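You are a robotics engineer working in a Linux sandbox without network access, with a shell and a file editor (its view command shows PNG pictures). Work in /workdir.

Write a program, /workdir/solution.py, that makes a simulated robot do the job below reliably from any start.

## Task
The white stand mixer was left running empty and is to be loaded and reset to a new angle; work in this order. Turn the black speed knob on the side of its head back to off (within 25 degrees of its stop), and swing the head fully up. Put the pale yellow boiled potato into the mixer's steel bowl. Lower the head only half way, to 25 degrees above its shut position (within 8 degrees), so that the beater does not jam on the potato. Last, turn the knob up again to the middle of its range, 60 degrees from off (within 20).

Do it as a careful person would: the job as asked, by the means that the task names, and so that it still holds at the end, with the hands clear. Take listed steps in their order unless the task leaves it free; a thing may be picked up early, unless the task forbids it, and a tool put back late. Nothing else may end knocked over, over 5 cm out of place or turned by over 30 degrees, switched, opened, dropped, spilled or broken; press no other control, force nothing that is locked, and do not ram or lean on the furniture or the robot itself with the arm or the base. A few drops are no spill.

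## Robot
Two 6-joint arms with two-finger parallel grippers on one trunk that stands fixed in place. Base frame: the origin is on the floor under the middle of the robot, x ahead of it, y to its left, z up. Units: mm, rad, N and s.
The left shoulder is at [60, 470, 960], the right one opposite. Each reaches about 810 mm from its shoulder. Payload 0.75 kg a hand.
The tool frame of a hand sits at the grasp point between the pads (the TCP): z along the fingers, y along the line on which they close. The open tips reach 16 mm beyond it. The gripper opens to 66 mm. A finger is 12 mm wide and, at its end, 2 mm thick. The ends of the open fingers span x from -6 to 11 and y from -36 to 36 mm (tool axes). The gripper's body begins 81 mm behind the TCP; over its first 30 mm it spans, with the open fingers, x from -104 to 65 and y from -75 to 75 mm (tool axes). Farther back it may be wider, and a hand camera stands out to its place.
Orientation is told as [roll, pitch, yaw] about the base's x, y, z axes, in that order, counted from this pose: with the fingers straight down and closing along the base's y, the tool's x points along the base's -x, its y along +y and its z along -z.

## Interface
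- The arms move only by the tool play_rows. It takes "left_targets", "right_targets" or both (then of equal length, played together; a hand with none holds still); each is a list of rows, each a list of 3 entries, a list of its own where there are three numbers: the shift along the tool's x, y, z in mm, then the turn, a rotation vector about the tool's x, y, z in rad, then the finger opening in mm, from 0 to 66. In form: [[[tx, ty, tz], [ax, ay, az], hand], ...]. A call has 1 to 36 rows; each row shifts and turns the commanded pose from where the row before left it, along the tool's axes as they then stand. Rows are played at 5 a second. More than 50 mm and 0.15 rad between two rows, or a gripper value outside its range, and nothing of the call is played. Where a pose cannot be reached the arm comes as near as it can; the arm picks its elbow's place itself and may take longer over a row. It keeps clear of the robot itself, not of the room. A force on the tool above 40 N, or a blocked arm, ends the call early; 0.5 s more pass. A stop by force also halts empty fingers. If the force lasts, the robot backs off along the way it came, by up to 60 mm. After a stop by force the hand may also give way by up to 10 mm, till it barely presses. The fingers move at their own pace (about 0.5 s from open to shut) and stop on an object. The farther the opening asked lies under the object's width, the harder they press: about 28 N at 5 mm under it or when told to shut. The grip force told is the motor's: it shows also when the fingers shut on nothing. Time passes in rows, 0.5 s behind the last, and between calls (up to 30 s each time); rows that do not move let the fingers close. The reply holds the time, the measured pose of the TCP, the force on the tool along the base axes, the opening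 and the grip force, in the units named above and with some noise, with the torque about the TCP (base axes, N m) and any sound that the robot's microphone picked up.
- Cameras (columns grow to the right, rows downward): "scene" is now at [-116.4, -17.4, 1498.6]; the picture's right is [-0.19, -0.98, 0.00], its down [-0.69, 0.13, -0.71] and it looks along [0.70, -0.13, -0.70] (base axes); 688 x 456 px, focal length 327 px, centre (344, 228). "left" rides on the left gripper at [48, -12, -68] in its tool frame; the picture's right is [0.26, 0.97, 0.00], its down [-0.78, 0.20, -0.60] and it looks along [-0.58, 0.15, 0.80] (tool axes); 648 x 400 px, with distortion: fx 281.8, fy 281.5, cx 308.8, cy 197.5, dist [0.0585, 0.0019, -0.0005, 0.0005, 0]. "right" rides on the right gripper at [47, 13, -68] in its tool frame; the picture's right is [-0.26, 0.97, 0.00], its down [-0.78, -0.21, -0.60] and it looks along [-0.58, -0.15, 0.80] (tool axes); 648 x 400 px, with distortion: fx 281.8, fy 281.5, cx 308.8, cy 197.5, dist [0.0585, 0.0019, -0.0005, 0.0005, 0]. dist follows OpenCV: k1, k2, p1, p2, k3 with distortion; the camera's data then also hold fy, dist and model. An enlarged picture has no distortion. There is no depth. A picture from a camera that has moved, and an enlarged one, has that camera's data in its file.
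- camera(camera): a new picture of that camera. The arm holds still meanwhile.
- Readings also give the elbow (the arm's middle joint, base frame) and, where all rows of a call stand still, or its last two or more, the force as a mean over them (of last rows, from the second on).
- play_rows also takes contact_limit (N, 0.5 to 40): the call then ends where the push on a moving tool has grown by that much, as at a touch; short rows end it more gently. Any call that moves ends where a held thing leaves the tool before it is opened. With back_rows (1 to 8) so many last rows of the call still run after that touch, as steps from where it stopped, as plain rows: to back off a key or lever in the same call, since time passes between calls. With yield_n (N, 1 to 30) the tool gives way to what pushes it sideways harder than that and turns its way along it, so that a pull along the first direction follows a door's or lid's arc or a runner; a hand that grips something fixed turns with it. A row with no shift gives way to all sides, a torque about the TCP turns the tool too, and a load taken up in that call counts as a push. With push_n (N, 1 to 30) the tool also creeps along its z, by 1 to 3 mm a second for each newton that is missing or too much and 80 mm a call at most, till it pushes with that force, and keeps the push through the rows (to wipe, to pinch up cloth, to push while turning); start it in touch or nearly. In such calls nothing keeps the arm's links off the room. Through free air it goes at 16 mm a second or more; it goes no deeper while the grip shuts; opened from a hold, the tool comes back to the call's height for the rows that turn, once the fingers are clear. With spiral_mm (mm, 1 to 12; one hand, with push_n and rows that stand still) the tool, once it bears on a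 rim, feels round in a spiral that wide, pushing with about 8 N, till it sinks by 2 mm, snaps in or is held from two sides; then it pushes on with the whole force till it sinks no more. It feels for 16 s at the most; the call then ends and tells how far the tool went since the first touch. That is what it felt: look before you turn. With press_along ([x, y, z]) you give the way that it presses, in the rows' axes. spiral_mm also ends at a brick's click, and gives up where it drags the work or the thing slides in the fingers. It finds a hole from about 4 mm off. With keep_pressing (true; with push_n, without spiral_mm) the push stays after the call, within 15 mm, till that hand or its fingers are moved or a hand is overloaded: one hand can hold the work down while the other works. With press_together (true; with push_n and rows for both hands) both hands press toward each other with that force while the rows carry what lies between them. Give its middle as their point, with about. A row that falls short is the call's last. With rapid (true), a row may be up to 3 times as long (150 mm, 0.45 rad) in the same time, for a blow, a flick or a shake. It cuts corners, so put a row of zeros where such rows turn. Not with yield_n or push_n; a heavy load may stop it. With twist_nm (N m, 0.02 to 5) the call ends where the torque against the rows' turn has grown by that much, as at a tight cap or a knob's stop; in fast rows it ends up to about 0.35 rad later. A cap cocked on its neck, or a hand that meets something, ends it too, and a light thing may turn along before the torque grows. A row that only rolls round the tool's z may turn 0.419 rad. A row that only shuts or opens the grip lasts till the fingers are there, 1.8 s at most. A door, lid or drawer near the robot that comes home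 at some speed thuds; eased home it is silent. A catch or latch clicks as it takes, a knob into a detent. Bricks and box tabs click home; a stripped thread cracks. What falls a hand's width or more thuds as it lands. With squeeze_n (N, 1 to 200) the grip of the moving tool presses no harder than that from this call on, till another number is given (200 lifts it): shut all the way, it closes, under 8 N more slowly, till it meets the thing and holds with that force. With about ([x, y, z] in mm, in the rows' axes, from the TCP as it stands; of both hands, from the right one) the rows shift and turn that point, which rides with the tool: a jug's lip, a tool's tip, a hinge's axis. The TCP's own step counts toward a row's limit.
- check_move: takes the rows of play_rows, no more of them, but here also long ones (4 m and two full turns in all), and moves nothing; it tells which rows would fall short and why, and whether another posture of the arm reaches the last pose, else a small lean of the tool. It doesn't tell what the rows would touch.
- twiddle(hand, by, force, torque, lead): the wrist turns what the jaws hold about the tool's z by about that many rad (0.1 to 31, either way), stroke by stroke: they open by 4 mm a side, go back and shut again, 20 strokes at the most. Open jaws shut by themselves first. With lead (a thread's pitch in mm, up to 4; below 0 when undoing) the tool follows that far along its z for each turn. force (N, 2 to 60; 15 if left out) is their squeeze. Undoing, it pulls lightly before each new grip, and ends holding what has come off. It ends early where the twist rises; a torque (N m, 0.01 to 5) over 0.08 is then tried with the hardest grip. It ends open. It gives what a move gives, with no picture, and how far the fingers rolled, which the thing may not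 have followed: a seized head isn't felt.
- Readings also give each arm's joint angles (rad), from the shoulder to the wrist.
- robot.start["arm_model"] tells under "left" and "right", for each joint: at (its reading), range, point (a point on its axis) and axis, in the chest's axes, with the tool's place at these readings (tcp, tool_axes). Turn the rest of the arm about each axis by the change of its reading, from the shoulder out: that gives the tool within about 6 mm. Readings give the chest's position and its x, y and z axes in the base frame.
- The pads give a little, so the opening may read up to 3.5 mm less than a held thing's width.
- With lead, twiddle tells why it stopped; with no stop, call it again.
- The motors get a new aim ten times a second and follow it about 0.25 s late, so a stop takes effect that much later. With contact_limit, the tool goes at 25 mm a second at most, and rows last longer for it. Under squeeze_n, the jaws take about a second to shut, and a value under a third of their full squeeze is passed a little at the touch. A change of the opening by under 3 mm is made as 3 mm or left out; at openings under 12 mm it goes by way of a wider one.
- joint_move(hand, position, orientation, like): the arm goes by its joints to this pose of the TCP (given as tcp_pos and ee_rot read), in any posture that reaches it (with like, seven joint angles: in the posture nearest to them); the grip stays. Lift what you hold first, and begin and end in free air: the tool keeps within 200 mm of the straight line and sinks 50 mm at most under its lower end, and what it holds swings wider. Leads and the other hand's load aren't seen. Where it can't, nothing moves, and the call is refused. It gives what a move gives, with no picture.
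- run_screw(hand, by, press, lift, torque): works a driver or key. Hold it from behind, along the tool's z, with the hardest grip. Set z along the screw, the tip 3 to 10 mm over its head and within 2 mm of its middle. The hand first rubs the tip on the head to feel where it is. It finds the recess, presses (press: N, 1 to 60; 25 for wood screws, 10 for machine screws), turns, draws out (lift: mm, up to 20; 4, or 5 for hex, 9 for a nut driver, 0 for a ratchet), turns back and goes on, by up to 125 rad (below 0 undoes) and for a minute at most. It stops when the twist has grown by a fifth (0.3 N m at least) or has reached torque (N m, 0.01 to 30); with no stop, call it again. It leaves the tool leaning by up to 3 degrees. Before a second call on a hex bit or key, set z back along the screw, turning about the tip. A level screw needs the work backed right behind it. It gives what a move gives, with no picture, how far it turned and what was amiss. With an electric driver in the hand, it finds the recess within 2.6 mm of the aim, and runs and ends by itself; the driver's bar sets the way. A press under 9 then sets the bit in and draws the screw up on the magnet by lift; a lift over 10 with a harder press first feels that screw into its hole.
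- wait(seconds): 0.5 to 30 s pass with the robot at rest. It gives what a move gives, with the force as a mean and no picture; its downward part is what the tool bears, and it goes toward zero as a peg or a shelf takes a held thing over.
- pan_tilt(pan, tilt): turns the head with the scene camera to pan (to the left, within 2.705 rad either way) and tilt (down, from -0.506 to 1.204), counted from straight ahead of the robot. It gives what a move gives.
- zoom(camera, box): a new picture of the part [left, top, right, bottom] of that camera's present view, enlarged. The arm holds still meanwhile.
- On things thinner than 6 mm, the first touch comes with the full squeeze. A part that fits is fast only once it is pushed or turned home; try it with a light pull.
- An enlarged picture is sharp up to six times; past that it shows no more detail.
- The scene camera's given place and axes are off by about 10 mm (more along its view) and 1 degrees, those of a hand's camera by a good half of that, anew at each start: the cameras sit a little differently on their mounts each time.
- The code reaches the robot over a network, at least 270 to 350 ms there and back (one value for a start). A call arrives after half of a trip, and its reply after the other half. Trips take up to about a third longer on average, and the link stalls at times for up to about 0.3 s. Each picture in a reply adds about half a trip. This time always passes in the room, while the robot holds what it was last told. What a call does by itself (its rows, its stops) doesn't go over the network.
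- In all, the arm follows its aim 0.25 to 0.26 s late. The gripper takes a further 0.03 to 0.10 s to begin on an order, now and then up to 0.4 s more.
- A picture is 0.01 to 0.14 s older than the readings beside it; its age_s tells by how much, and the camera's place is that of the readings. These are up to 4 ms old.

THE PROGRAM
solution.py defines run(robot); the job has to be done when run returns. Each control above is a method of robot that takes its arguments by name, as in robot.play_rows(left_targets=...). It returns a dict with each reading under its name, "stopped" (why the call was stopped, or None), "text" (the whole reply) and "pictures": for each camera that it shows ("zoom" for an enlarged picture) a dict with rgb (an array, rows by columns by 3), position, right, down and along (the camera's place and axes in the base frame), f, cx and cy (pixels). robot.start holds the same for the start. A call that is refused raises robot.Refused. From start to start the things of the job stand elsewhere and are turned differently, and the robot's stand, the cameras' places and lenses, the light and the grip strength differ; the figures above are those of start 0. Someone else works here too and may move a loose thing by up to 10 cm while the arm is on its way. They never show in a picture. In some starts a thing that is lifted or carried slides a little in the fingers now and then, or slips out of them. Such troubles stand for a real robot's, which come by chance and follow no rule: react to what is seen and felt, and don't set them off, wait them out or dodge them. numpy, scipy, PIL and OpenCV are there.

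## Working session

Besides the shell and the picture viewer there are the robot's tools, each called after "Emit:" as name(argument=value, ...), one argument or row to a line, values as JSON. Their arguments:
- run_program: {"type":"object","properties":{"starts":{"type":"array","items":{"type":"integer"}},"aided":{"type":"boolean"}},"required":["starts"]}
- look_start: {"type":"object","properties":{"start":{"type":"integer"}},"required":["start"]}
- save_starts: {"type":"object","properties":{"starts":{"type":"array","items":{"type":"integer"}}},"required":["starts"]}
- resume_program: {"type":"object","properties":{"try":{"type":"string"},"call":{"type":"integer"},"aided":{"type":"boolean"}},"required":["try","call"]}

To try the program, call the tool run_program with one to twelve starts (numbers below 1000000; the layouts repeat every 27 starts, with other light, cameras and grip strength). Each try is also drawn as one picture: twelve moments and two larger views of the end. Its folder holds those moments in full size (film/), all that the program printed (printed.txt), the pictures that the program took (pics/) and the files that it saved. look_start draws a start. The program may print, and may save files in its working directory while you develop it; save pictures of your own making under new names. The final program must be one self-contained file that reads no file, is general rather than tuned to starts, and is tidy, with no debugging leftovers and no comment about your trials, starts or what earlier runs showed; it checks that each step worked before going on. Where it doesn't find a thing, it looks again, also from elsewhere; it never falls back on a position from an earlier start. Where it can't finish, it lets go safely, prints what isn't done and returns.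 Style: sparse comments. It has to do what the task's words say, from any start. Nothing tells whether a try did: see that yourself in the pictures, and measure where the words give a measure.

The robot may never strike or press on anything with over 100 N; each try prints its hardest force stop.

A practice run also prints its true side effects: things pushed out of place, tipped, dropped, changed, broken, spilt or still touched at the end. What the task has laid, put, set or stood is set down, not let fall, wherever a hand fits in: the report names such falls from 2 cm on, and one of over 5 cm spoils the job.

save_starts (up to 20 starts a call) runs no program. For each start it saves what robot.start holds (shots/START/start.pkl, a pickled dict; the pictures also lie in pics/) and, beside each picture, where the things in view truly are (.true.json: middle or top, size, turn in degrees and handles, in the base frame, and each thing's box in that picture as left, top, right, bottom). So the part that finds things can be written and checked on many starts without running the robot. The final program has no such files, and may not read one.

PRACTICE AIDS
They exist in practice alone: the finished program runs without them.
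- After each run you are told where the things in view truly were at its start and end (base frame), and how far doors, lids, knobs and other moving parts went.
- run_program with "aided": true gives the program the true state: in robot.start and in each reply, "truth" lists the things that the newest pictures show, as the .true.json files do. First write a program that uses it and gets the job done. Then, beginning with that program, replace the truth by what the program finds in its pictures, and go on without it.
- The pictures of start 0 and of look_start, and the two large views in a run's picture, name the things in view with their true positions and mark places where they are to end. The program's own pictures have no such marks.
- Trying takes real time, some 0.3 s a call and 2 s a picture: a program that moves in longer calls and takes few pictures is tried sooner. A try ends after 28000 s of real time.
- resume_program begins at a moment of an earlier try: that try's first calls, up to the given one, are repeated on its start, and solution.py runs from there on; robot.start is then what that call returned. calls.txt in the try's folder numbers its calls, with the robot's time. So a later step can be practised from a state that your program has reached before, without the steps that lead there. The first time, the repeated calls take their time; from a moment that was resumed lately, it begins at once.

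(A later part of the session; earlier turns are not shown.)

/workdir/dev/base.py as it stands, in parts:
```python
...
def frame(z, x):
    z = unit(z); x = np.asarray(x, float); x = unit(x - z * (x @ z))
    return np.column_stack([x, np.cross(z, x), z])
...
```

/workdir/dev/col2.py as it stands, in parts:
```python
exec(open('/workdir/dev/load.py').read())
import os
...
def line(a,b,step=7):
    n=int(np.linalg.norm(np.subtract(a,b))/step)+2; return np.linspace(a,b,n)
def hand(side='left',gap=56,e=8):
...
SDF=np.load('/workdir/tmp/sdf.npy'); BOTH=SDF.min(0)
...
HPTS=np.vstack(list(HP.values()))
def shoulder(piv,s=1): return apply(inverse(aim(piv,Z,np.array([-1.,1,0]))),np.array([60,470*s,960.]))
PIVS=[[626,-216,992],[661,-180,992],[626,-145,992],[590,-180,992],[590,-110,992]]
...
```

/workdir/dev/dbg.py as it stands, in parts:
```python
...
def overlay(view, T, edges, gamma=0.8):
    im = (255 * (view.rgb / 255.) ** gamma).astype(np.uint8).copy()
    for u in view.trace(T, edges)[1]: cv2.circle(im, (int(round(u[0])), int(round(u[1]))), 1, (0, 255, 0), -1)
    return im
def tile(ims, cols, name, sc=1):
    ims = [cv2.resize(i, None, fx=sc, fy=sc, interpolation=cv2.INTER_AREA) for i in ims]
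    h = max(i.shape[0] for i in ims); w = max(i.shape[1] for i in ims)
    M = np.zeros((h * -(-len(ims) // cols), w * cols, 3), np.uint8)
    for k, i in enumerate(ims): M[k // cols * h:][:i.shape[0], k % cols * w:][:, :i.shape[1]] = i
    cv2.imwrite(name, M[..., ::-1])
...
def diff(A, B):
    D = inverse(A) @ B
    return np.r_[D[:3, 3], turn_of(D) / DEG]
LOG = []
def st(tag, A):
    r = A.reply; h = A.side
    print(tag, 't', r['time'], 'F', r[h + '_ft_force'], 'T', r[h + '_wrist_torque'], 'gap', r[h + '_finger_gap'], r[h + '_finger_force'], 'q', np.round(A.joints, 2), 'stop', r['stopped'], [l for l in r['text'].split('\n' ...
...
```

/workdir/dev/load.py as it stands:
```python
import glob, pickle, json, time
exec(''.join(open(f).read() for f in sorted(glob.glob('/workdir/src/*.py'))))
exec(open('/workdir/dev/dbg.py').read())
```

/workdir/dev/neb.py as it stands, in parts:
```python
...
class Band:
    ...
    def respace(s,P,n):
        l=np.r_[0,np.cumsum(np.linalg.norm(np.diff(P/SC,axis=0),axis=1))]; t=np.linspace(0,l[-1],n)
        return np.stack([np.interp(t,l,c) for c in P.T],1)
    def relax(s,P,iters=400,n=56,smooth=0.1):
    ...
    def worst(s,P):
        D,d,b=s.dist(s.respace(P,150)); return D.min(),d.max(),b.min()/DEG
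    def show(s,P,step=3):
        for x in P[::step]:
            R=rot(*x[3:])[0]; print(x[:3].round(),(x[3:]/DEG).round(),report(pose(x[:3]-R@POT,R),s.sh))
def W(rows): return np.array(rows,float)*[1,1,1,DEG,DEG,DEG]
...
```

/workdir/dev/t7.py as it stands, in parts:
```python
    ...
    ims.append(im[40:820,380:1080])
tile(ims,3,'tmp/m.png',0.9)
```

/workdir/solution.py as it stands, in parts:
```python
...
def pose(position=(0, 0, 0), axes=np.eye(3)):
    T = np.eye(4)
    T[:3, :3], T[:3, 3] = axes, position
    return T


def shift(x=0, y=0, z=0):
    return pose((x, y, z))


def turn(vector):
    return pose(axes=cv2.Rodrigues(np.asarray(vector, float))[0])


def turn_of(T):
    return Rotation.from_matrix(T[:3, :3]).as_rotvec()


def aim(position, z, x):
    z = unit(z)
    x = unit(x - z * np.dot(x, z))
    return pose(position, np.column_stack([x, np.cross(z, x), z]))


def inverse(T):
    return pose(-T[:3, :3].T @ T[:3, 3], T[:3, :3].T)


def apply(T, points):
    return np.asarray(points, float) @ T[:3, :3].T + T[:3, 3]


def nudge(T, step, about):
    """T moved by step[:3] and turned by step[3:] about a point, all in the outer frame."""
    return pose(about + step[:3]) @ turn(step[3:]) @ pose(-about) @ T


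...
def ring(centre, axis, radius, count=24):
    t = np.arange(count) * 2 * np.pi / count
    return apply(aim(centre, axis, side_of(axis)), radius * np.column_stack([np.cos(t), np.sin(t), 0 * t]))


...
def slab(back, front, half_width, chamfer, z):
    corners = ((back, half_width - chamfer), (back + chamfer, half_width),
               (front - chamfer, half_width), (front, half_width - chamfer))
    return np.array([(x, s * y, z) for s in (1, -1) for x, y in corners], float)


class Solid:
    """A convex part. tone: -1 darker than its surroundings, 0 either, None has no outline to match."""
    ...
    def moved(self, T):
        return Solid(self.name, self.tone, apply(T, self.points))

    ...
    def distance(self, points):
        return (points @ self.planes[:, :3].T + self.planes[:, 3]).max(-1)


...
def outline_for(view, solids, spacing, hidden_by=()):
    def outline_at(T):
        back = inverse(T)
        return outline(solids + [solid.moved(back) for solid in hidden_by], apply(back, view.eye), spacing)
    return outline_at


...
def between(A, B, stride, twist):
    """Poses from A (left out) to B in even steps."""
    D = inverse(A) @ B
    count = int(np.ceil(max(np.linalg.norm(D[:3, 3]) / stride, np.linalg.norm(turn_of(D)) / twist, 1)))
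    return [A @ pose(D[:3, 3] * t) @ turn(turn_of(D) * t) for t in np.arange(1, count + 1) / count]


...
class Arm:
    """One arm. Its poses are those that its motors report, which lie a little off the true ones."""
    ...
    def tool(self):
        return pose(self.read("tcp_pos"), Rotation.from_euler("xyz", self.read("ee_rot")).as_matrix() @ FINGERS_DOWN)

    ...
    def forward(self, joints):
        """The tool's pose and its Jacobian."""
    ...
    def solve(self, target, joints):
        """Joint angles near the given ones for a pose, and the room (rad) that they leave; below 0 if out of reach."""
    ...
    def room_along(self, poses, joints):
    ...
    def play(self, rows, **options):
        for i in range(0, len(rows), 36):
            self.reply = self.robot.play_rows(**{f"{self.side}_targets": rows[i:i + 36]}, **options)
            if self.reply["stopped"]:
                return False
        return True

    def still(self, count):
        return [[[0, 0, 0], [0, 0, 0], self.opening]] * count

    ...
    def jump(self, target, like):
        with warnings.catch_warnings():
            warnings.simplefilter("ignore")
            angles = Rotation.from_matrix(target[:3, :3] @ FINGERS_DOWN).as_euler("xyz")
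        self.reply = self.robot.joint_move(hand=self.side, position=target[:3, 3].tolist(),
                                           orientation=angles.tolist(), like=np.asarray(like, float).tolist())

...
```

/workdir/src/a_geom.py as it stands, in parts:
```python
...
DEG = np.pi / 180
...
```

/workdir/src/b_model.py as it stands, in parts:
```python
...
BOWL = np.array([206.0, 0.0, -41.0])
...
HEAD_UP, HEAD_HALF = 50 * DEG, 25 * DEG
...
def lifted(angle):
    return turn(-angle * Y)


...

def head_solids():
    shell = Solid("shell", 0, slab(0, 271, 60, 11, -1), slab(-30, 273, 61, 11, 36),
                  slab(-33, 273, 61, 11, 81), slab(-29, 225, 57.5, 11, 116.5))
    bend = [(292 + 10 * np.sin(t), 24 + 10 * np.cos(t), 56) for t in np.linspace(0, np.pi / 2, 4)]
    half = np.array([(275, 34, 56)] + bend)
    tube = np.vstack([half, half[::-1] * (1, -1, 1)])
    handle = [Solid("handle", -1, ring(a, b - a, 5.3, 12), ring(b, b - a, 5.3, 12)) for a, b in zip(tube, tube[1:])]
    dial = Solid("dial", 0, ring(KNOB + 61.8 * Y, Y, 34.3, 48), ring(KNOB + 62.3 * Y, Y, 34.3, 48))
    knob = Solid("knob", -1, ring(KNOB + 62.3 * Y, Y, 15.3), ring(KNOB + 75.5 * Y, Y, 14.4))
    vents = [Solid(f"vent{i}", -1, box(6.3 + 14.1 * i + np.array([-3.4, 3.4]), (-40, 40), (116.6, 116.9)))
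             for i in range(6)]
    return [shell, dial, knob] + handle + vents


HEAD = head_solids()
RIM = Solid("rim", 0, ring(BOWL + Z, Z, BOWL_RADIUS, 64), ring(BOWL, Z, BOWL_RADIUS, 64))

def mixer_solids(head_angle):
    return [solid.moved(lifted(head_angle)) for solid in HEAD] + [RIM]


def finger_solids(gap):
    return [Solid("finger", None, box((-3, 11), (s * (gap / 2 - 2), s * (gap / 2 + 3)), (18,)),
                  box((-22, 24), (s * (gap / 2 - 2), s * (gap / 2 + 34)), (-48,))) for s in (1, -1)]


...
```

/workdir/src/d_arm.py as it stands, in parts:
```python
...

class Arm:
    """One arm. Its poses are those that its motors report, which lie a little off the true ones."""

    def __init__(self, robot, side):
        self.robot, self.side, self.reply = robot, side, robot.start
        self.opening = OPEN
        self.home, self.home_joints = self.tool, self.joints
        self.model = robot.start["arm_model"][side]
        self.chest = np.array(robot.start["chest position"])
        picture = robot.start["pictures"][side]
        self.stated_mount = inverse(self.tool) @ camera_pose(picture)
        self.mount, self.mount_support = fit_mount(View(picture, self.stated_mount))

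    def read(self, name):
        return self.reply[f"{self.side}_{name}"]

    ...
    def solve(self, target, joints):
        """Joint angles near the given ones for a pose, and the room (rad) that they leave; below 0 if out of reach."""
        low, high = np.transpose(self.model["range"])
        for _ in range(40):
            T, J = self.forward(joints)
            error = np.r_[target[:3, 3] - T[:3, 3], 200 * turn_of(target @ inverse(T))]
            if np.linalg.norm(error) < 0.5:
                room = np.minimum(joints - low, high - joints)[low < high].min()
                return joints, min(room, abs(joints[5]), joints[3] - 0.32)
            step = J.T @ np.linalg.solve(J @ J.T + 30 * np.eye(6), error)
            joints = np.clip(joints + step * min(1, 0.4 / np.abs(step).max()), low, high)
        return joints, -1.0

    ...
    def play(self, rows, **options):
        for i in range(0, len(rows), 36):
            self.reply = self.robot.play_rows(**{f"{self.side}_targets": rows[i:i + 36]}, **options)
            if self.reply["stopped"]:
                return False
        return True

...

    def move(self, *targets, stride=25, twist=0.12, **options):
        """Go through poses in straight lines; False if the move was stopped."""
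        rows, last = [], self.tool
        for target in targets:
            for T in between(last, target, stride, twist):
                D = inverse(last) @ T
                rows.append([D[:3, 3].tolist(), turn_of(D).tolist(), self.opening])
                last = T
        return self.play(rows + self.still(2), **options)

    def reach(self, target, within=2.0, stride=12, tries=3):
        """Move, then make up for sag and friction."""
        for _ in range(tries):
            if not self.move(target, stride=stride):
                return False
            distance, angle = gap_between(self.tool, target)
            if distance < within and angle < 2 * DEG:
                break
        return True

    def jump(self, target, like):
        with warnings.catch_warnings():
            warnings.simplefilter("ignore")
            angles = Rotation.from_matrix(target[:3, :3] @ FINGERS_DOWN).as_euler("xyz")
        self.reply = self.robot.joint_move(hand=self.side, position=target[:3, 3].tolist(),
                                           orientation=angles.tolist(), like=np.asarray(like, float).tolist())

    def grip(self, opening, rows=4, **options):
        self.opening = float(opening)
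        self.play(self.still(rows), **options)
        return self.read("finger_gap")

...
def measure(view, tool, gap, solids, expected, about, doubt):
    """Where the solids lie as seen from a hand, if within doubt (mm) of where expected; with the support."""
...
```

```bash
cd /workdir; cat > dev/neb7.py <<'EOF'
exec(open('/workdir/dev/neb.py').read())
HP=hand('right',50); HPTS=np.vstack(list(HP.values()))
P0=np.load('/workdir/tmp/final1.npy')
b=Band(shoulder(PIVS[4],-1),bend=28,tau=1.2,grid=np.minimum(SDF[0],SDF[1]+0.5),reach=585)
Q=b.relax(P0,iters=500,n=70,smooth=0.3); Q=b.relax(Q,iters=300,n=70,smooth=0.3); np.save('/workdir/tmp/final2.npy',Q)
for p in PIVS: print(np.round(Band(shoulder(p,-1)).worst(Q),1))
idx=[0,6,12,18,24,30,36,41,48,69]
K=np.round(Q[idx]/[1,1,1,DEG,DEG,DEG]); print(K[::-1].astype(int).tolist())
Q=b.respace(W(K),200)
for p in PIVS: print(np.round(Band(shoulder(p,-1)).worst(Q),1))
Band(shoulder(PIVS[0],-1)).show(W(K),1)
EOF
python3 dev/neb7.py | cut -c1-170
```

```text
[  6.5 518.3  34.8]
[  8.3 567.9  37. ]
[  8.3 564.5  33.1]
[  6.6 514.5  30. ]
[  8.3 564.8  28.7]
[[130, 130, 50, 110, 80, 20], [168, 11, 7, 109, 79, 31], [180, -30, 13, 113, 79, 32], [194, -40, -3, 113, 84, 34], [204, -44, -27, 117, 79, 48], [211, -45, -53, 121, 70, 
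[  5.9 519.8  34.6]
[  6.8 569.4  37.7]
[  6.8 566.   33.3]
[  5.6 516.   29.8]
[  6.8 566.2  28.6]
[ 211.  -36. -152.] [119.  35.  36.]  rail-bowl 11 d405-beat 22 cam-bowl 16 fing-bowl 13 wrist-bowl 11 wrist-beat 15 fore-bowl 19 fore-beat 16 reach 520 bend 39
[ 215.  -46. -131.] [120.  41.  52.]  rail-bowl 15 d405-beat 15 cam-bowl 19 fing-bowl 15 wrist-bowl 15 wrist-beat 21 fore-beat 18 reach 517 bend 38
[ 222.  -51. -105.] [120.  49.  63.]  rail-bowl 18 rail-beat 18 d405-beat 15 arm-beat 22 fing-bowl 16 wrist-bowl 17 reach 505 bend 35
[216. -50. -78.] [122.  59.  60.]  rail-bowl 14 rail-beat 9 motor-bowl 17 d405-beat 11 arm-beat 20 cam-bowl 14 fing-bowl 21 wrist-bowl 7 reach 493 bend 37
[211. -45. -53.] [121.  70.  56.]  rail-bowl 10 rail-beat 11 motor-bowl 11 d405-beat 10 cam-bowl 10 fing-beat 22 wrist-bowl 8 reach 473 bend 41
[204. -44. -27.] [117.  79.  48.]  rail-bowl 11 rail-beat 14 motor-bowl 15 d405-beat 10 cam-bowl 11 fing-beat 13 wrist-bowl 11 reach 458 bend 44
[194. -40.  -3.] [113.  84.  34.]  rail-bowl 13 d405-beat 11 cam-bowl 12 fing-beat 13 wrist-bowl 20 reach 447 bend 45
[180. -30.  13.] [113.  79.  32.]  rail-bowl 20 rail-beat 13 d405-beat 19 cam-bowl 8 fing-beat 12 reach 448 bend 41
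[168.  11.   7.] [109.  79.  31.]  rail-bowl 20 rail-beat 18 cam-bowl 18 fing-bowl 18 reach 403 bend 42
[130. 130.  50.] [110.  80.  20.]  reach 327 bend 53
```

```bash
cd /workdir; cat > dev/e7.py <<'EOF'
import pickle
np.set_printoptions(precision=2, suppress=True, linewidth=200)
def run(robot):
    R = Arm(robot, 'right'); HOLD = np.array([3, 0, 6.])
    M = shift(60, -470, 150) @ turn(-50 * DEG * Z) @ shift(-60, 470) @ aim((626, -216, 992), Z, np.array([-1., 1, 0]))
    B = lambda x, y, z, az, tilt, roll: M @ shift(x, y, z) @ turn(az * DEG * Z) @ turn(tilt * DEG * Y) @ turn(roll * DEG * Z) @ pose(axes=np.diag([1., -1, -1])) @ pose(-HOLD)
    K = [B(*k) for k in [[130, 130, 50, 110, 80, 20], [168, 11, 7, 109, 79, 31], [180, -30, 13, 113, 79, 32], [194, -40, -3, 113, 84, 34], [204, -44, -27, 117, 79, 48], [211, -45, -53, 121, 70, 56], [216, -50, -78, 122, 59, 60], [222, -51, -105, 120, 49, 63], [215, -46, -131, 120, 41, 52], [211, -36, -152, 119, 35, 36]]]
    for seed in ([1, 0, 0, 2, -2.4, 0.9, 2], [1, 0, 0, 2, 2.4, 0.9, -2], [1, 0, 0, 2, -0.7, -0.9, 0], [1, 0, 0, 2, 0.7, -0.9, 0]):
        q, room = R.solve(K[0], np.array(seed, float)); print(q, room, R.room_along(K, q))
        if room > 0 and R.room_along(K, q) > 0.2: q0 = q
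    R.jump(K[0], q0)
    cmd = K[0]; log = []
    path = [T for a, b in zip(K + K[::-1][1:], K[1:] + K[::-1][1:]) for T in between(a, b, 12, 0.06)]
    for T in path:
        D = inverse(cmd) @ T; cmd = T
        R.play([[D[:3, 3].tolist(), turn_of(D).tolist(), 66]] + R.still(1))
        J = R.forward(R.joints)[1][:, [0, 1, 3, 4, 5, 6]]
        e = np.r_[T[:3, 3] - R.tool[:3, 3], 200 * turn_of(T @ inverse(R.tool))]
        log.append((T, R.tool, R.joints, np.linalg.solve(J, e), R.reply['time'], R.read('ft_force')))
        if 'reach' in R.reply['text']: print(R.reply['text'])
    pickle.dump(log, open('log.pkl', 'wb'))
EOF
cat src/*.py dev/dbg.py dev/e7.py > solution.py
```

```text
(no output)
```

Emit:
run_program(
  starts=[2,0],
  aided=true,
)

```text
start 2: the program ran to its end; ended at 114 s after 89 calls; force stops 0; side effects: none; picture: runs/013_start2/film.png
truly, at the start (base frame, mm): stand mixer speed dial middle [539.0, -232.0, 1048.0], turned to 60.0 degrees (shut 0.0, open 120.0); stand mixer head middle [538.0, -128.0, 1046.0], turned to -0.0 degrees (shut 0.0, open 50.0); boiled potato middle [580.0, 141.0, 781.0], turned -20.0 degrees; mixer bowl middle [468.0, -84.0, 876.0], turned -135.0 degrees
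truly, at the end (base frame, mm): stand mixer speed dial middle [539.0, -232.0, 1048.0], turned to 60.0 degrees (shut 0.0, open 120.0); stand mixer head middle [538.0, -128.0, 1046.0], turned to -0.0 degrees (shut 0.0, open 50.0); boiled potato middle [580.0, 141.0, 781.0], turned -20.0 degrees; mixer bowl middle [468.0, -84.0, 876.0], turned -135.0 degrees
truly, parts that move: stand mixer speed dial turns from 0 (shut) to 120 (open) degrees: 60 at the start, 60 to 60 on the way, 60 at the end; stand mixer head turns from 0 (shut) to 50 (open) degrees: -0 at the start, -0 to -0 on the way, -0 at the end
[-0.29 -0.36  0.    2.08 -3.05  0.03  3.05] -1.0 0.31430077187547845
[-0.64 -0.18  0.    1.86  1.44  0.89 -1.93] 0.8894898411762008 0.5442392203558692
[-0.64 -0.18  0.    1.86 -1.7  -0.89  1.21] 0.8884408644997553 0.314300771875478
[-0.64 -0.18  0.    1.86 -1.7  -0.89  1.21] 0.8887775643881289 0.31430077187547845

start 0: the program ran to its end; ended at 113 s after 89 calls; force stops 0; side effects: none; picture: runs/013_start0/film.png
truly, at the start (base frame, mm): stand mixer speed dial middle [574.0, -196.0, 1048.0], turned to 60.0 degrees (shut 0.0, open 120.0); stand mixer head middle [574.0, -92.0, 1046.0], turned to -0.0 degrees (shut 0.0, open 50.0); boiled potato middle [687.0, 229.0, 781.0], turned -178.0 degrees; mixer bowl middle [503.0, -48.0, 876.0], turned -135.0 degrees
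truly, at the end (base frame, mm): stand mixer speed dial middle [574.0, -196.0, 1048.0], turned to 60.0 degrees (shut 0.0, open 120.0); stand mixer head middle [574.0, -92.0, 1046.0], turned to -0.0 degrees (shut 0.0, open 50.0); boiled potato middle [687.0, 229.0, 781.0], turned -178.0 degrees; mixer bowl middle [503.0, -48.0, 876.0], turned -135.0 degrees
truly, parts that move: stand mixer speed dial turns from 0 (shut) to 120 (open) degrees: 60 at the start, 60 to 60 on the way, 60 at the end; stand mixer head turns from 0 (shut) to 50 (open) degrees: -0 at the start, -0 to -0 on the way, -0 at the end
[-0.28 -0.36  0.    2.08 -3.05  0.03  3.05] -1.0 0.3139582736631903
[-0.64 -0.18  0.    1.86  1.44  0.89 -1.93] 0.8893519609232062 0.5456163612206684
[-0.64 -0.18  0.    1.86 -1.7  -0.89  1.21] 0.8890284735274193 0.3139582736631903
[-0.64 -0.18  0.    1.86 -1.7  -0.89  1.21] 0.8893784285013762 0.3139582736631903
```

```bash
cd /workdir; cat > dev/p1.py <<'EOF'
exec(open('/workdir/dev/load.py').read())
def plot(series,name,w=900,h=150):
    im=np.full((h*len(series),w,3),255,np.uint8)
    for k,(title,ys) in enumerate(series):
        lo,hi=min(min(y.min() for y in ys),0),max(max(y.max() for y in ys),0)
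        f=lambda y:(k*h+h-8-(y-lo)/(hi-lo+1e-9)*(h-24))
        cv2.line(im,(0,int(f(0))),(w,int(f(0))),(200,200,200))
        for y,c in zip(ys,((255,0,0),(0,0,255),(0,160,0),(0,0,0))): cv2.polylines(im,[np.c_[np.linspace(5,w-5,len(y)),f(y)].astype(np.int32)],False,c,1,cv2.LINE_AA)
        cv2.putText(im,'%s [%.3g, %.3g]'%(title,lo,hi),(5,k*h+12),0,0.45,(0,0,0))
    cv2.imwrite(name,im[...,::-1])
if __name__=='__main__':
    L=[pickle.load(open(f'runs/013_start{s}/log.pkl','rb')) for s in (2,0)]
    S=[]
    for j,i in enumerate((0,1,3,4,5,6)):
        q=np.array([r[2][i] for r in L[0]])
        S.append(('joint %d err (red, blue), step/3 (green)'%i,[np.array([r[3][j] for r in l]) for l in L]+[np.diff(q,prepend=q[0])/3]))
    S.append(('tcp err',[np.array([np.linalg.norm(r[0][:3,3]-r[1][:3,3]) for r in l]) for l in L]))
    plot(S,'tmp/m.png'); print(L[0][0][2],L[0][43][2])
EOF
python3 dev/p1.py
```

```text
[-0.61 -0.15  0.    1.86 -1.71 -0.87  1.19] [-0.21  0.6   0.    1.04 -2.75 -1.03  1.76]
```

View /workdir/tmp/m.png

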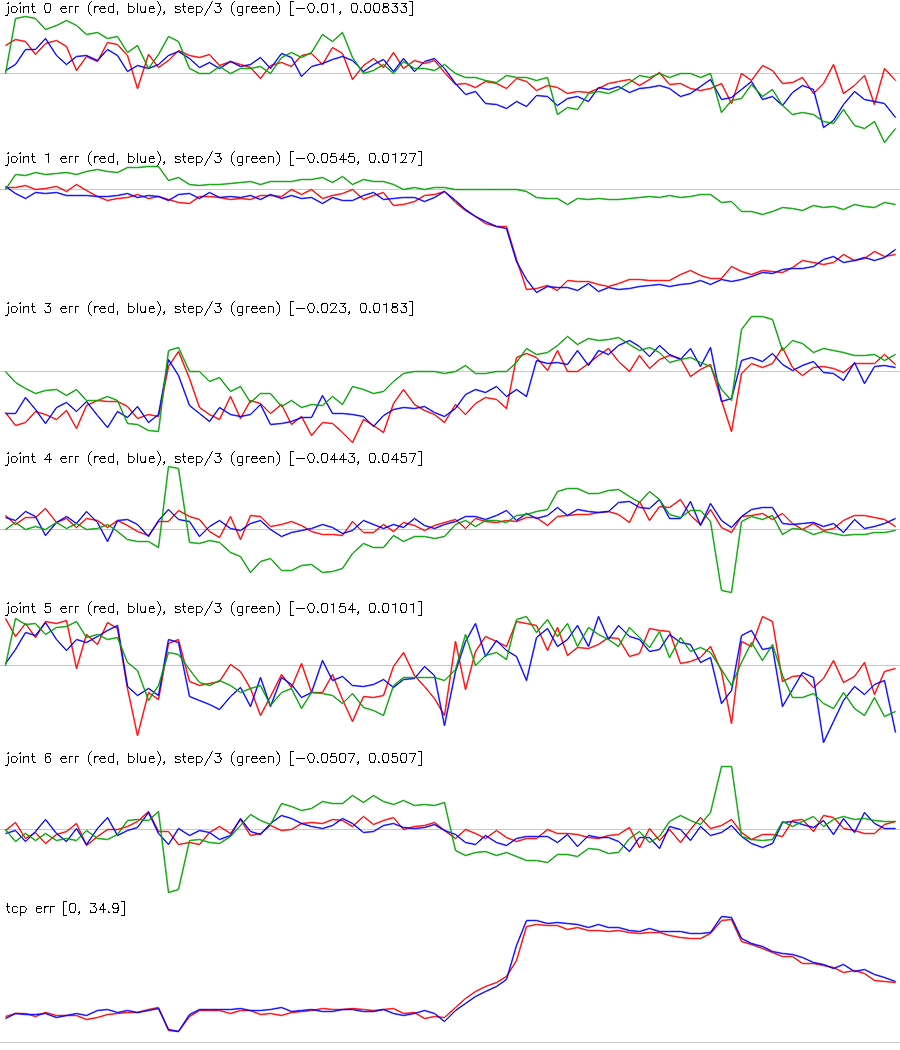

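```bash
cd /workdir; python3 - <<'EOF'
s=open('src/d_arm.py').read()
old=s[s.index("    def move(self, *targets"):s.index("    def reach(self")]
new='''    def friction(self, joints):
        """How far each joint's command has to lead it, to move it down and to move it up."""
        wrist = apply(self.forward(joints)[0], -200 * Z)
        arm = np.hypot(*(wrist - self.shoulder)[:2])
        return (np.array([-0.002, -0.003 - 9e-5 * arm, 0, -0.015, 0, -0.004, 0]),
                np.array([0.002, -0.004, 0, 0.003, 0, 0.004, 0]))

    def joint_step(self, joints, start, end):
        J = self.forward(joints)[1] * self.driven
        return J.T @ np.linalg.solve(J @ J.T + 30 * np.eye(6), twist_between(start, end))

    def command(self, T, joints, lead):
        return nudge(T, self.forward(joints)[1] @ lead / [1, 1, 1, 200, 200, 200], T[:3, 3])

    def move(self, *targets, stride=25, twist=0.12, **options):
        """Go through poses in straight lines, leading each joint by its friction; False if cut short."""
        last, joints, lead, owed = self.tool, self.joints, self.lead, np.zeros(7)
        commands = [self.command(last, joints, lead)]
        for target in targets:
            for T in between(last, target, stride, twist):
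                step = self.joint_step(joints, last, T)
                owed += step
                moves = np.abs(owed) > 0.0015
                low, high = self.friction(joints)
                lead, before = np.where(moves, np.where(owed > 0, high, low), lead), lead
                if np.abs(lead - before).max() > 0.012:
                    commands.append(self.command(last, joints, lead))
                last, joints, owed = T, joints + step, owed * ~moves
                commands.append(self.command(last, joints, lead))
        commands[1:] = [T for A, B in zip(commands, commands[1:]) for T in between(A, B, 45, 0.14)]
        steps = [inverse(A) @ B for A, B in zip(commands, commands[1:])]
        done = self.play([[D[:3, 3].tolist(), turn_of(D).tolist(), self.opening] for D in steps] + self.still(1), **options)
        lead = lead + self.joint_step(self.joints, self.tool, last) if done else 0 * lead
        self.lead = np.clip(lead, *self.friction(self.joints))
        return done

'''
s=s.replace(old,new)
s=s.replace('''            if self.reply["stopped"]:''','''            if self.reply["stopped"] or "out of reach" in self.reply["text"]:''')
s=s.replace('''class Arm:''','''def twist_between(A, B):
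    return np.r_[B[:3, 3] - A[:3, 3], 200 * turn_of(B @ inverse(A))]


class Arm:''')
s=s.replace("            error = np.r_[target[:3, 3] - T[:3, 3], 200 * turn_of(target @ inverse(T))]\n","            error = twist_between(T, target)\n")
s=s.replace("[low < high].min()","[self.driven].min()")
s=s.replace('''        picture = robot.start["pictures"][side]
''','''        self.shoulder = self.chest + self.model["point"][1]
        self.driven = np.ptp(self.model["range"], axis=1) > 0
        self.lead = np.zeros(7)
        picture = robot.start["pictures"][side]
''')
s=s.replace('''like=np.asarray(like, float).tolist())
''','''like=np.asarray(like, float).tolist())
        self.lead = np.clip(self.joint_step(self.joints, self.tool, target), *self.friction(self.joints))
''')
open('src/d_arm.py','w').write(s)
s=open('src/b_model.py').read()
s=s.replace('''    handle = [Solid("handle", -1, ring(a, b - a, 5.3, 12), ring(b, b - a, 5.3, 12)) for a, b in zip(tube, tube[1:])]
''','''    handle = tubes("handle", -1, np.vstack([half, half[::-1] * (1, -1, 1)]), 5.3)
''').replace("    tube = np.vstack([half, half[::-1] * (1, -1, 1)])\n","")
s=s.replace('''def head_solids():''','''def tubes(name, tone, line, radius):
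    line = np.asarray(line, float)
    return [Solid(name, tone, ring(a, b - a, radius, 12), ring(b, b - a, radius, 12)) for a, b in zip(line, line[1:])]


def head_solids():''')
s=s.replace('''    return [shell, dial, knob] + handle + vents
''','''    hub = Solid("hub", -1, ring((206, 0, -1), Z, 44, 40), ring((206, 0, -25.4), Z, 44, 40))
    return [shell, dial, knob, hub] + handle + vents


def beater_solids(spin):
    """In the head's frame."""
    half = np.array([(0, 0, -62), (43, 0, -69), (50, 0, -78), (50, 0, -126), (45.5, 0, -138), (16, 0, -163), (0, 0, -167)])
    place = shift(206) @ turn(spin * Z)
    return (tubes("beater", 0, apply(place, np.vstack([half, half[-2::-1] * (-1, 1, 1)])), 4)
            + tubes("beater", 0, apply(place, half[[0, -1]]), 3.7))
''')
s=s.replace('''

def mixer_solids(head_angle):
    return [solid.moved(lifted(head_angle)) for solid in HEAD] + [RIM]
''','''STAND = [Solid("bowl", 0, *(ring((206, 0, z), Z, r, 48) for r, z in
                            ((99, -42), (99, -70), (98, -100), (91.5, -130), (80, -158), (62, -177)))),
         Solid("column", 0, slab(-6, 89, 63, 10, -192), slab(-22, 77, 52, 10, -8))]


def mixer_solids(head_angle):
    return [solid.moved(lifted(head_angle)) for solid in HEAD] + [RIM]
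''')
open('src/b_model.py','w').write(s)
EOF
cat > dev/e8.py <<'EOF'
import pickle
np.set_printoptions(precision=2, suppress=True, linewidth=200)
def run(robot):
    now = robot.start; robot.start = pickle.load(open('/workdir/shots/2/start.pkl', 'rb'))
    R = Arm(robot, 'right'); R.reply = now; HOLD = np.array([3, 0, 6.])
    M = aim((626, -216, 992), Z, np.array([-1., 1, 0]))
    R.grip(50); R.move(R.tool @ shift(z=-60)); R.jump(R.home, R.home_joints)
    B = lambda x, y, z, az, tilt, roll: shift(x, y, z) @ turn(az * DEG * Z) @ turn(tilt * DEG * Y) @ turn(roll * DEG * Z) @ pose(axes=np.diag([1., -1, -1])) @ pose(-HOLD)
    K = [B(*k) for k in [[150, 180, 60, 110, 65, 20], [145, 90, 40, 110, 75, 25], [168, 11, 9, 109, 79, 31], [180, -30, 14, 113, 80, 32], [194, -40, -3, 113, 84, 34], [204, -44, -27, 117, 79, 48], [211, -45, -53, 121, 70, 56], [216, -50, -78, 122, 59, 60], [222, -51, -105, 120, 49, 63], [215, -46, -131, 120, 41, 52], [211, -36, -152, 119, 35, 36]]]
    q, room = R.solve(M @ K[0], np.array([.3, 0, 0, 2, 1.4, 0.9, -2])); print(q, room, R.room_along([M @ k for k in K], q))
    R.jump(M @ K[0], q); views = []
    S = mixer_solids(HEAD_UP) + [s.moved(lifted(HEAD_UP)) for s in beater_solids(41 * DEG)]
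    def look(M, doubt, tag):
        v, tool = R.look(); SS = S + (STAND if STAND[0].distance(apply(inverse(M), v.eye)) > 5 else [])
        M2, sup = measure(v, tool, R.opening, SS, M, BOWL, doubt)
        print(tag, 'support %.2f' % sup, 'tool moved in model', diff(inverse(M) @ tool, inverse(M2) @ tool))
        LOG.append(overlay(v, M2, outline_for(v, SS, 3, [f.moved(tool) for f in finger_solids(R.opening)])(M2))); views.append((v.__dict__, tool, M2))
        return M2
    M = look(M, 40, 'far')
    for i, k in enumerate(K[1:], 1):
        ok = R.move(M @ k, stride=8, twist=0.05); print(i, ok, diff(M @ k, R.tool), R.lead.round(3) * 100); st('', R)
        if i < 7: M = look(M, 12, i)
        else: look(M, 12, i)
    for i, k in list(enumerate(K))[::-1][1:]:
        ok = R.move(M @ k, stride=8, twist=0.05); print(i, ok, diff(M @ k, R.tool), R.lead.round(3) * 100)
        if i in (7, 5, 3): look(M, 12, i)
    pickle.dump(views, open('views.pkl', 'wb'))
    tile(LOG, 3, 'log.png', 0.9)
EOF
cat src/*.py dev/dbg.py dev/e8.py > solution.py
```

```text
(no output)
```

Emit:
resume_program(
  try="005_start2",
  call=43,
  aided=true,
)

```text
start 2: the program ran to its end; ended at 144 s after 38 calls; force stops 0; side effects: none; picture: runs/014_start2/film.png
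truly, at the start (base frame, mm): stand mixer speed dial middle [539.0, -232.0, 1048.0], turned to 60.0 degrees (shut 0.0, open 120.0); stand mixer head middle [538.0, -128.0, 1046.0], turned to -0.0 degrees (shut 0.0, open 50.0); boiled potato middle [580.0, 141.0, 781.0], turned -20.0 degrees; mixer bowl middle [468.0, -84.0, 876.0], turned -135.0 degrees
truly, at the end (base frame, mm): stand mixer speed dial middle [581.0, -274.0, 1066.0], turned to 0.0 degrees (shut 0.0, open 120.0); stand mixer head middle [598.0, -187.0, 1122.0], turned to 50.0 degrees (shut 0.0, open 50.0); boiled potato middle [580.0, 141.0, 781.0], turned -20.0 degrees; mixer bowl middle [469.0, -82.0, 876.0], turned -135.0 degrees; stand mixer beater middle [479.0, -66.0, 1084.0], turned to 10210.7 degrees (shut 0.0, open 180.0); stand mixer middle [531.0, -119.0, 872.0], turned -136.0 degrees
truly, parts that move: stand mixer speed dial turns from 0 (shut) to 120 (open) degrees: 60 at the start, 0 to 60 on the way, 0 at the end; stand mixer head turns from 0 (shut) to 50 (open) degrees: -0 at the start, -0 to 50 on the way, 50 at the end; stand mixer beater turns from 0 (shut) to 180 (open) degrees: 10210.7 at the start, 10210.7 to 10210.7 on the way, 10210.7 at the end
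2.5] T [0.36, 0.06, 0.21] gap 49.8 0.1 q [ 0.52  0.61  0.    1.55  1.96  0.83 -3.05] stop None []
5 support 0.71 tool moved in model [-6.82 -1.02  2.25 -0.07  0.2  -0.45]
6 True [ 0.69 -0.93  1.67  0.13  0.07 -0.59] [-0.2 -0.9  0.  -0.6  0.  -0.1  0. ]
 t 104.5 F [-13.1, -8.8, 2.4] T [0.27, 0.06, 0.26] gap 49.8 0.2 q [ 0.52  0.65  0.    1.46  1.68  0.8  -3.  ] stop None []
6 support 0.00 tool moved in model [0. 0. 0. 0. 0. 0.]
7 True [ 0.59  0.22  0.97 -0.03 -0.06 -0.49] [ 0.2 -0.8  0.  -1.1  0.  -0.4  0. ]
 t 107.2 F [-12.3, -9.5, 3.0] T [0.23, 0.21, 0.3] gap 49.8 0.0 q [ 0.55  0.68  0.    1.36  1.35  0.74 -2.77] stop None []
7 support 0.00 tool moved in model [0. 0. 0. 0. 0. 0.]
8 True [ 1.2  -0.25  0.75 -0.04  0.11  0.24] [ 0.2 -0.8  0.  -0.9  0.  -0.4  0. ]
 t 109.7 F [-14.0, -11.2, 3.8] T [0.08, 0.31, 0.34] gap 49.8 0.1 q [ 0.6   0.71  0.    1.3   1.04  0.68 -2.5 ] stop None []
8 support 0.00 tool moved in model [0. 0. 0. 0. 0. 0.]
9 True [-1.57 -0.2   1.7  -0.21 -0.13 -0.04] [-0.1 -0.9  0.  -0.5  0.  -0.1  0. ]
 t 112.4 F [-15.8, -11.3, 1.3] T [0.17, -0.28, -0.32] gap 49.8 0.1 q [ 0.61  0.76  0.    1.22  0.8   0.73 -2.11] stop None []
9 support 0.00 tool moved in model [0. 0. 0. 0. 0. 0.]
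10 True [-1.63 -0.39  1.19 -0.03 -0.37 -0.18] [ 0.1 -0.9  0.  -0.8  0.   0.2  0. ]
 t 115.7 F [-17.1, -12.1, 1.4] T [0.22, -0.26, -0.27] gap 49.8 0.0 q [ 0.62  0.78  0.    1.2   0.66  0.75 -1.71] stop None []
10 support 0.00 tool moved in model [0. 0. 0. 0. 0. 0.]
9 True [ 0.98  2.12  2.43 -0.36  0.12  0.1 ] [-0.2 -5.   0.   0.3  0.  -0.4  0. ]
8 True [ 1.47  0.25  0.02 -0.26  0.11 -0.15] [-0.  -4.9  0.   0.3  0.  -0.4  0. ]
7 True [-0.52  0.34 -0.66  0.24  0.09  0.22] [-0.2 -4.4  0.  -0.6  0.   0.4  0. ]
7 support 0.00 tool moved in model [0. 0. 0. 0. 0. 0.]
6 True [-0.45  2.25 -0.08 -0.45 -0.11 -0.11] [-0.2 -4.6  0.   0.   0.   0.1  0. ]
5 True [ 0.05  0.36 -0.24 -0.05  0.03  0.55] [-0.2 -4.5  0.   0.1  0.   0.4  0. ]
5 support 0.91 tool moved in model [-2.02 -4.27  2.29  0.65  0.81  0.49]
4 True [ 0.11  0.22 -1.57 -0.08  0.01 -0.35] [ 0.  -4.1  0.  -0.3  0.   0.1  0. ]
3 True [-0.75 -2.2  -0.03  0.28 -0.31  0.24] [-0.  -4.4  0.  -1.   0.  -0.4  0. ]
3 support 0.72 tool moved in model [ 4.36 -2.21 -1.07  0.57  0.17  0.78]
2 True [ 2.07 -0.67 -1.76 -0.02  0.3   0.07] [ 0.2 -4.   0.   0.   0.  -0.4  0. ]
1 True [-0.79 -0.6  -1.21 -0.05 -0.05  0.1 ] [ 0.1 -3.3  0.   0.3  0.   0.1  0. ]
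0 True [-0.16  0.06 -1.59  0.64 -0.32 -0.19] [ 0.1 -2.2  0.  -0.8  0.   0.4  0. ]
```

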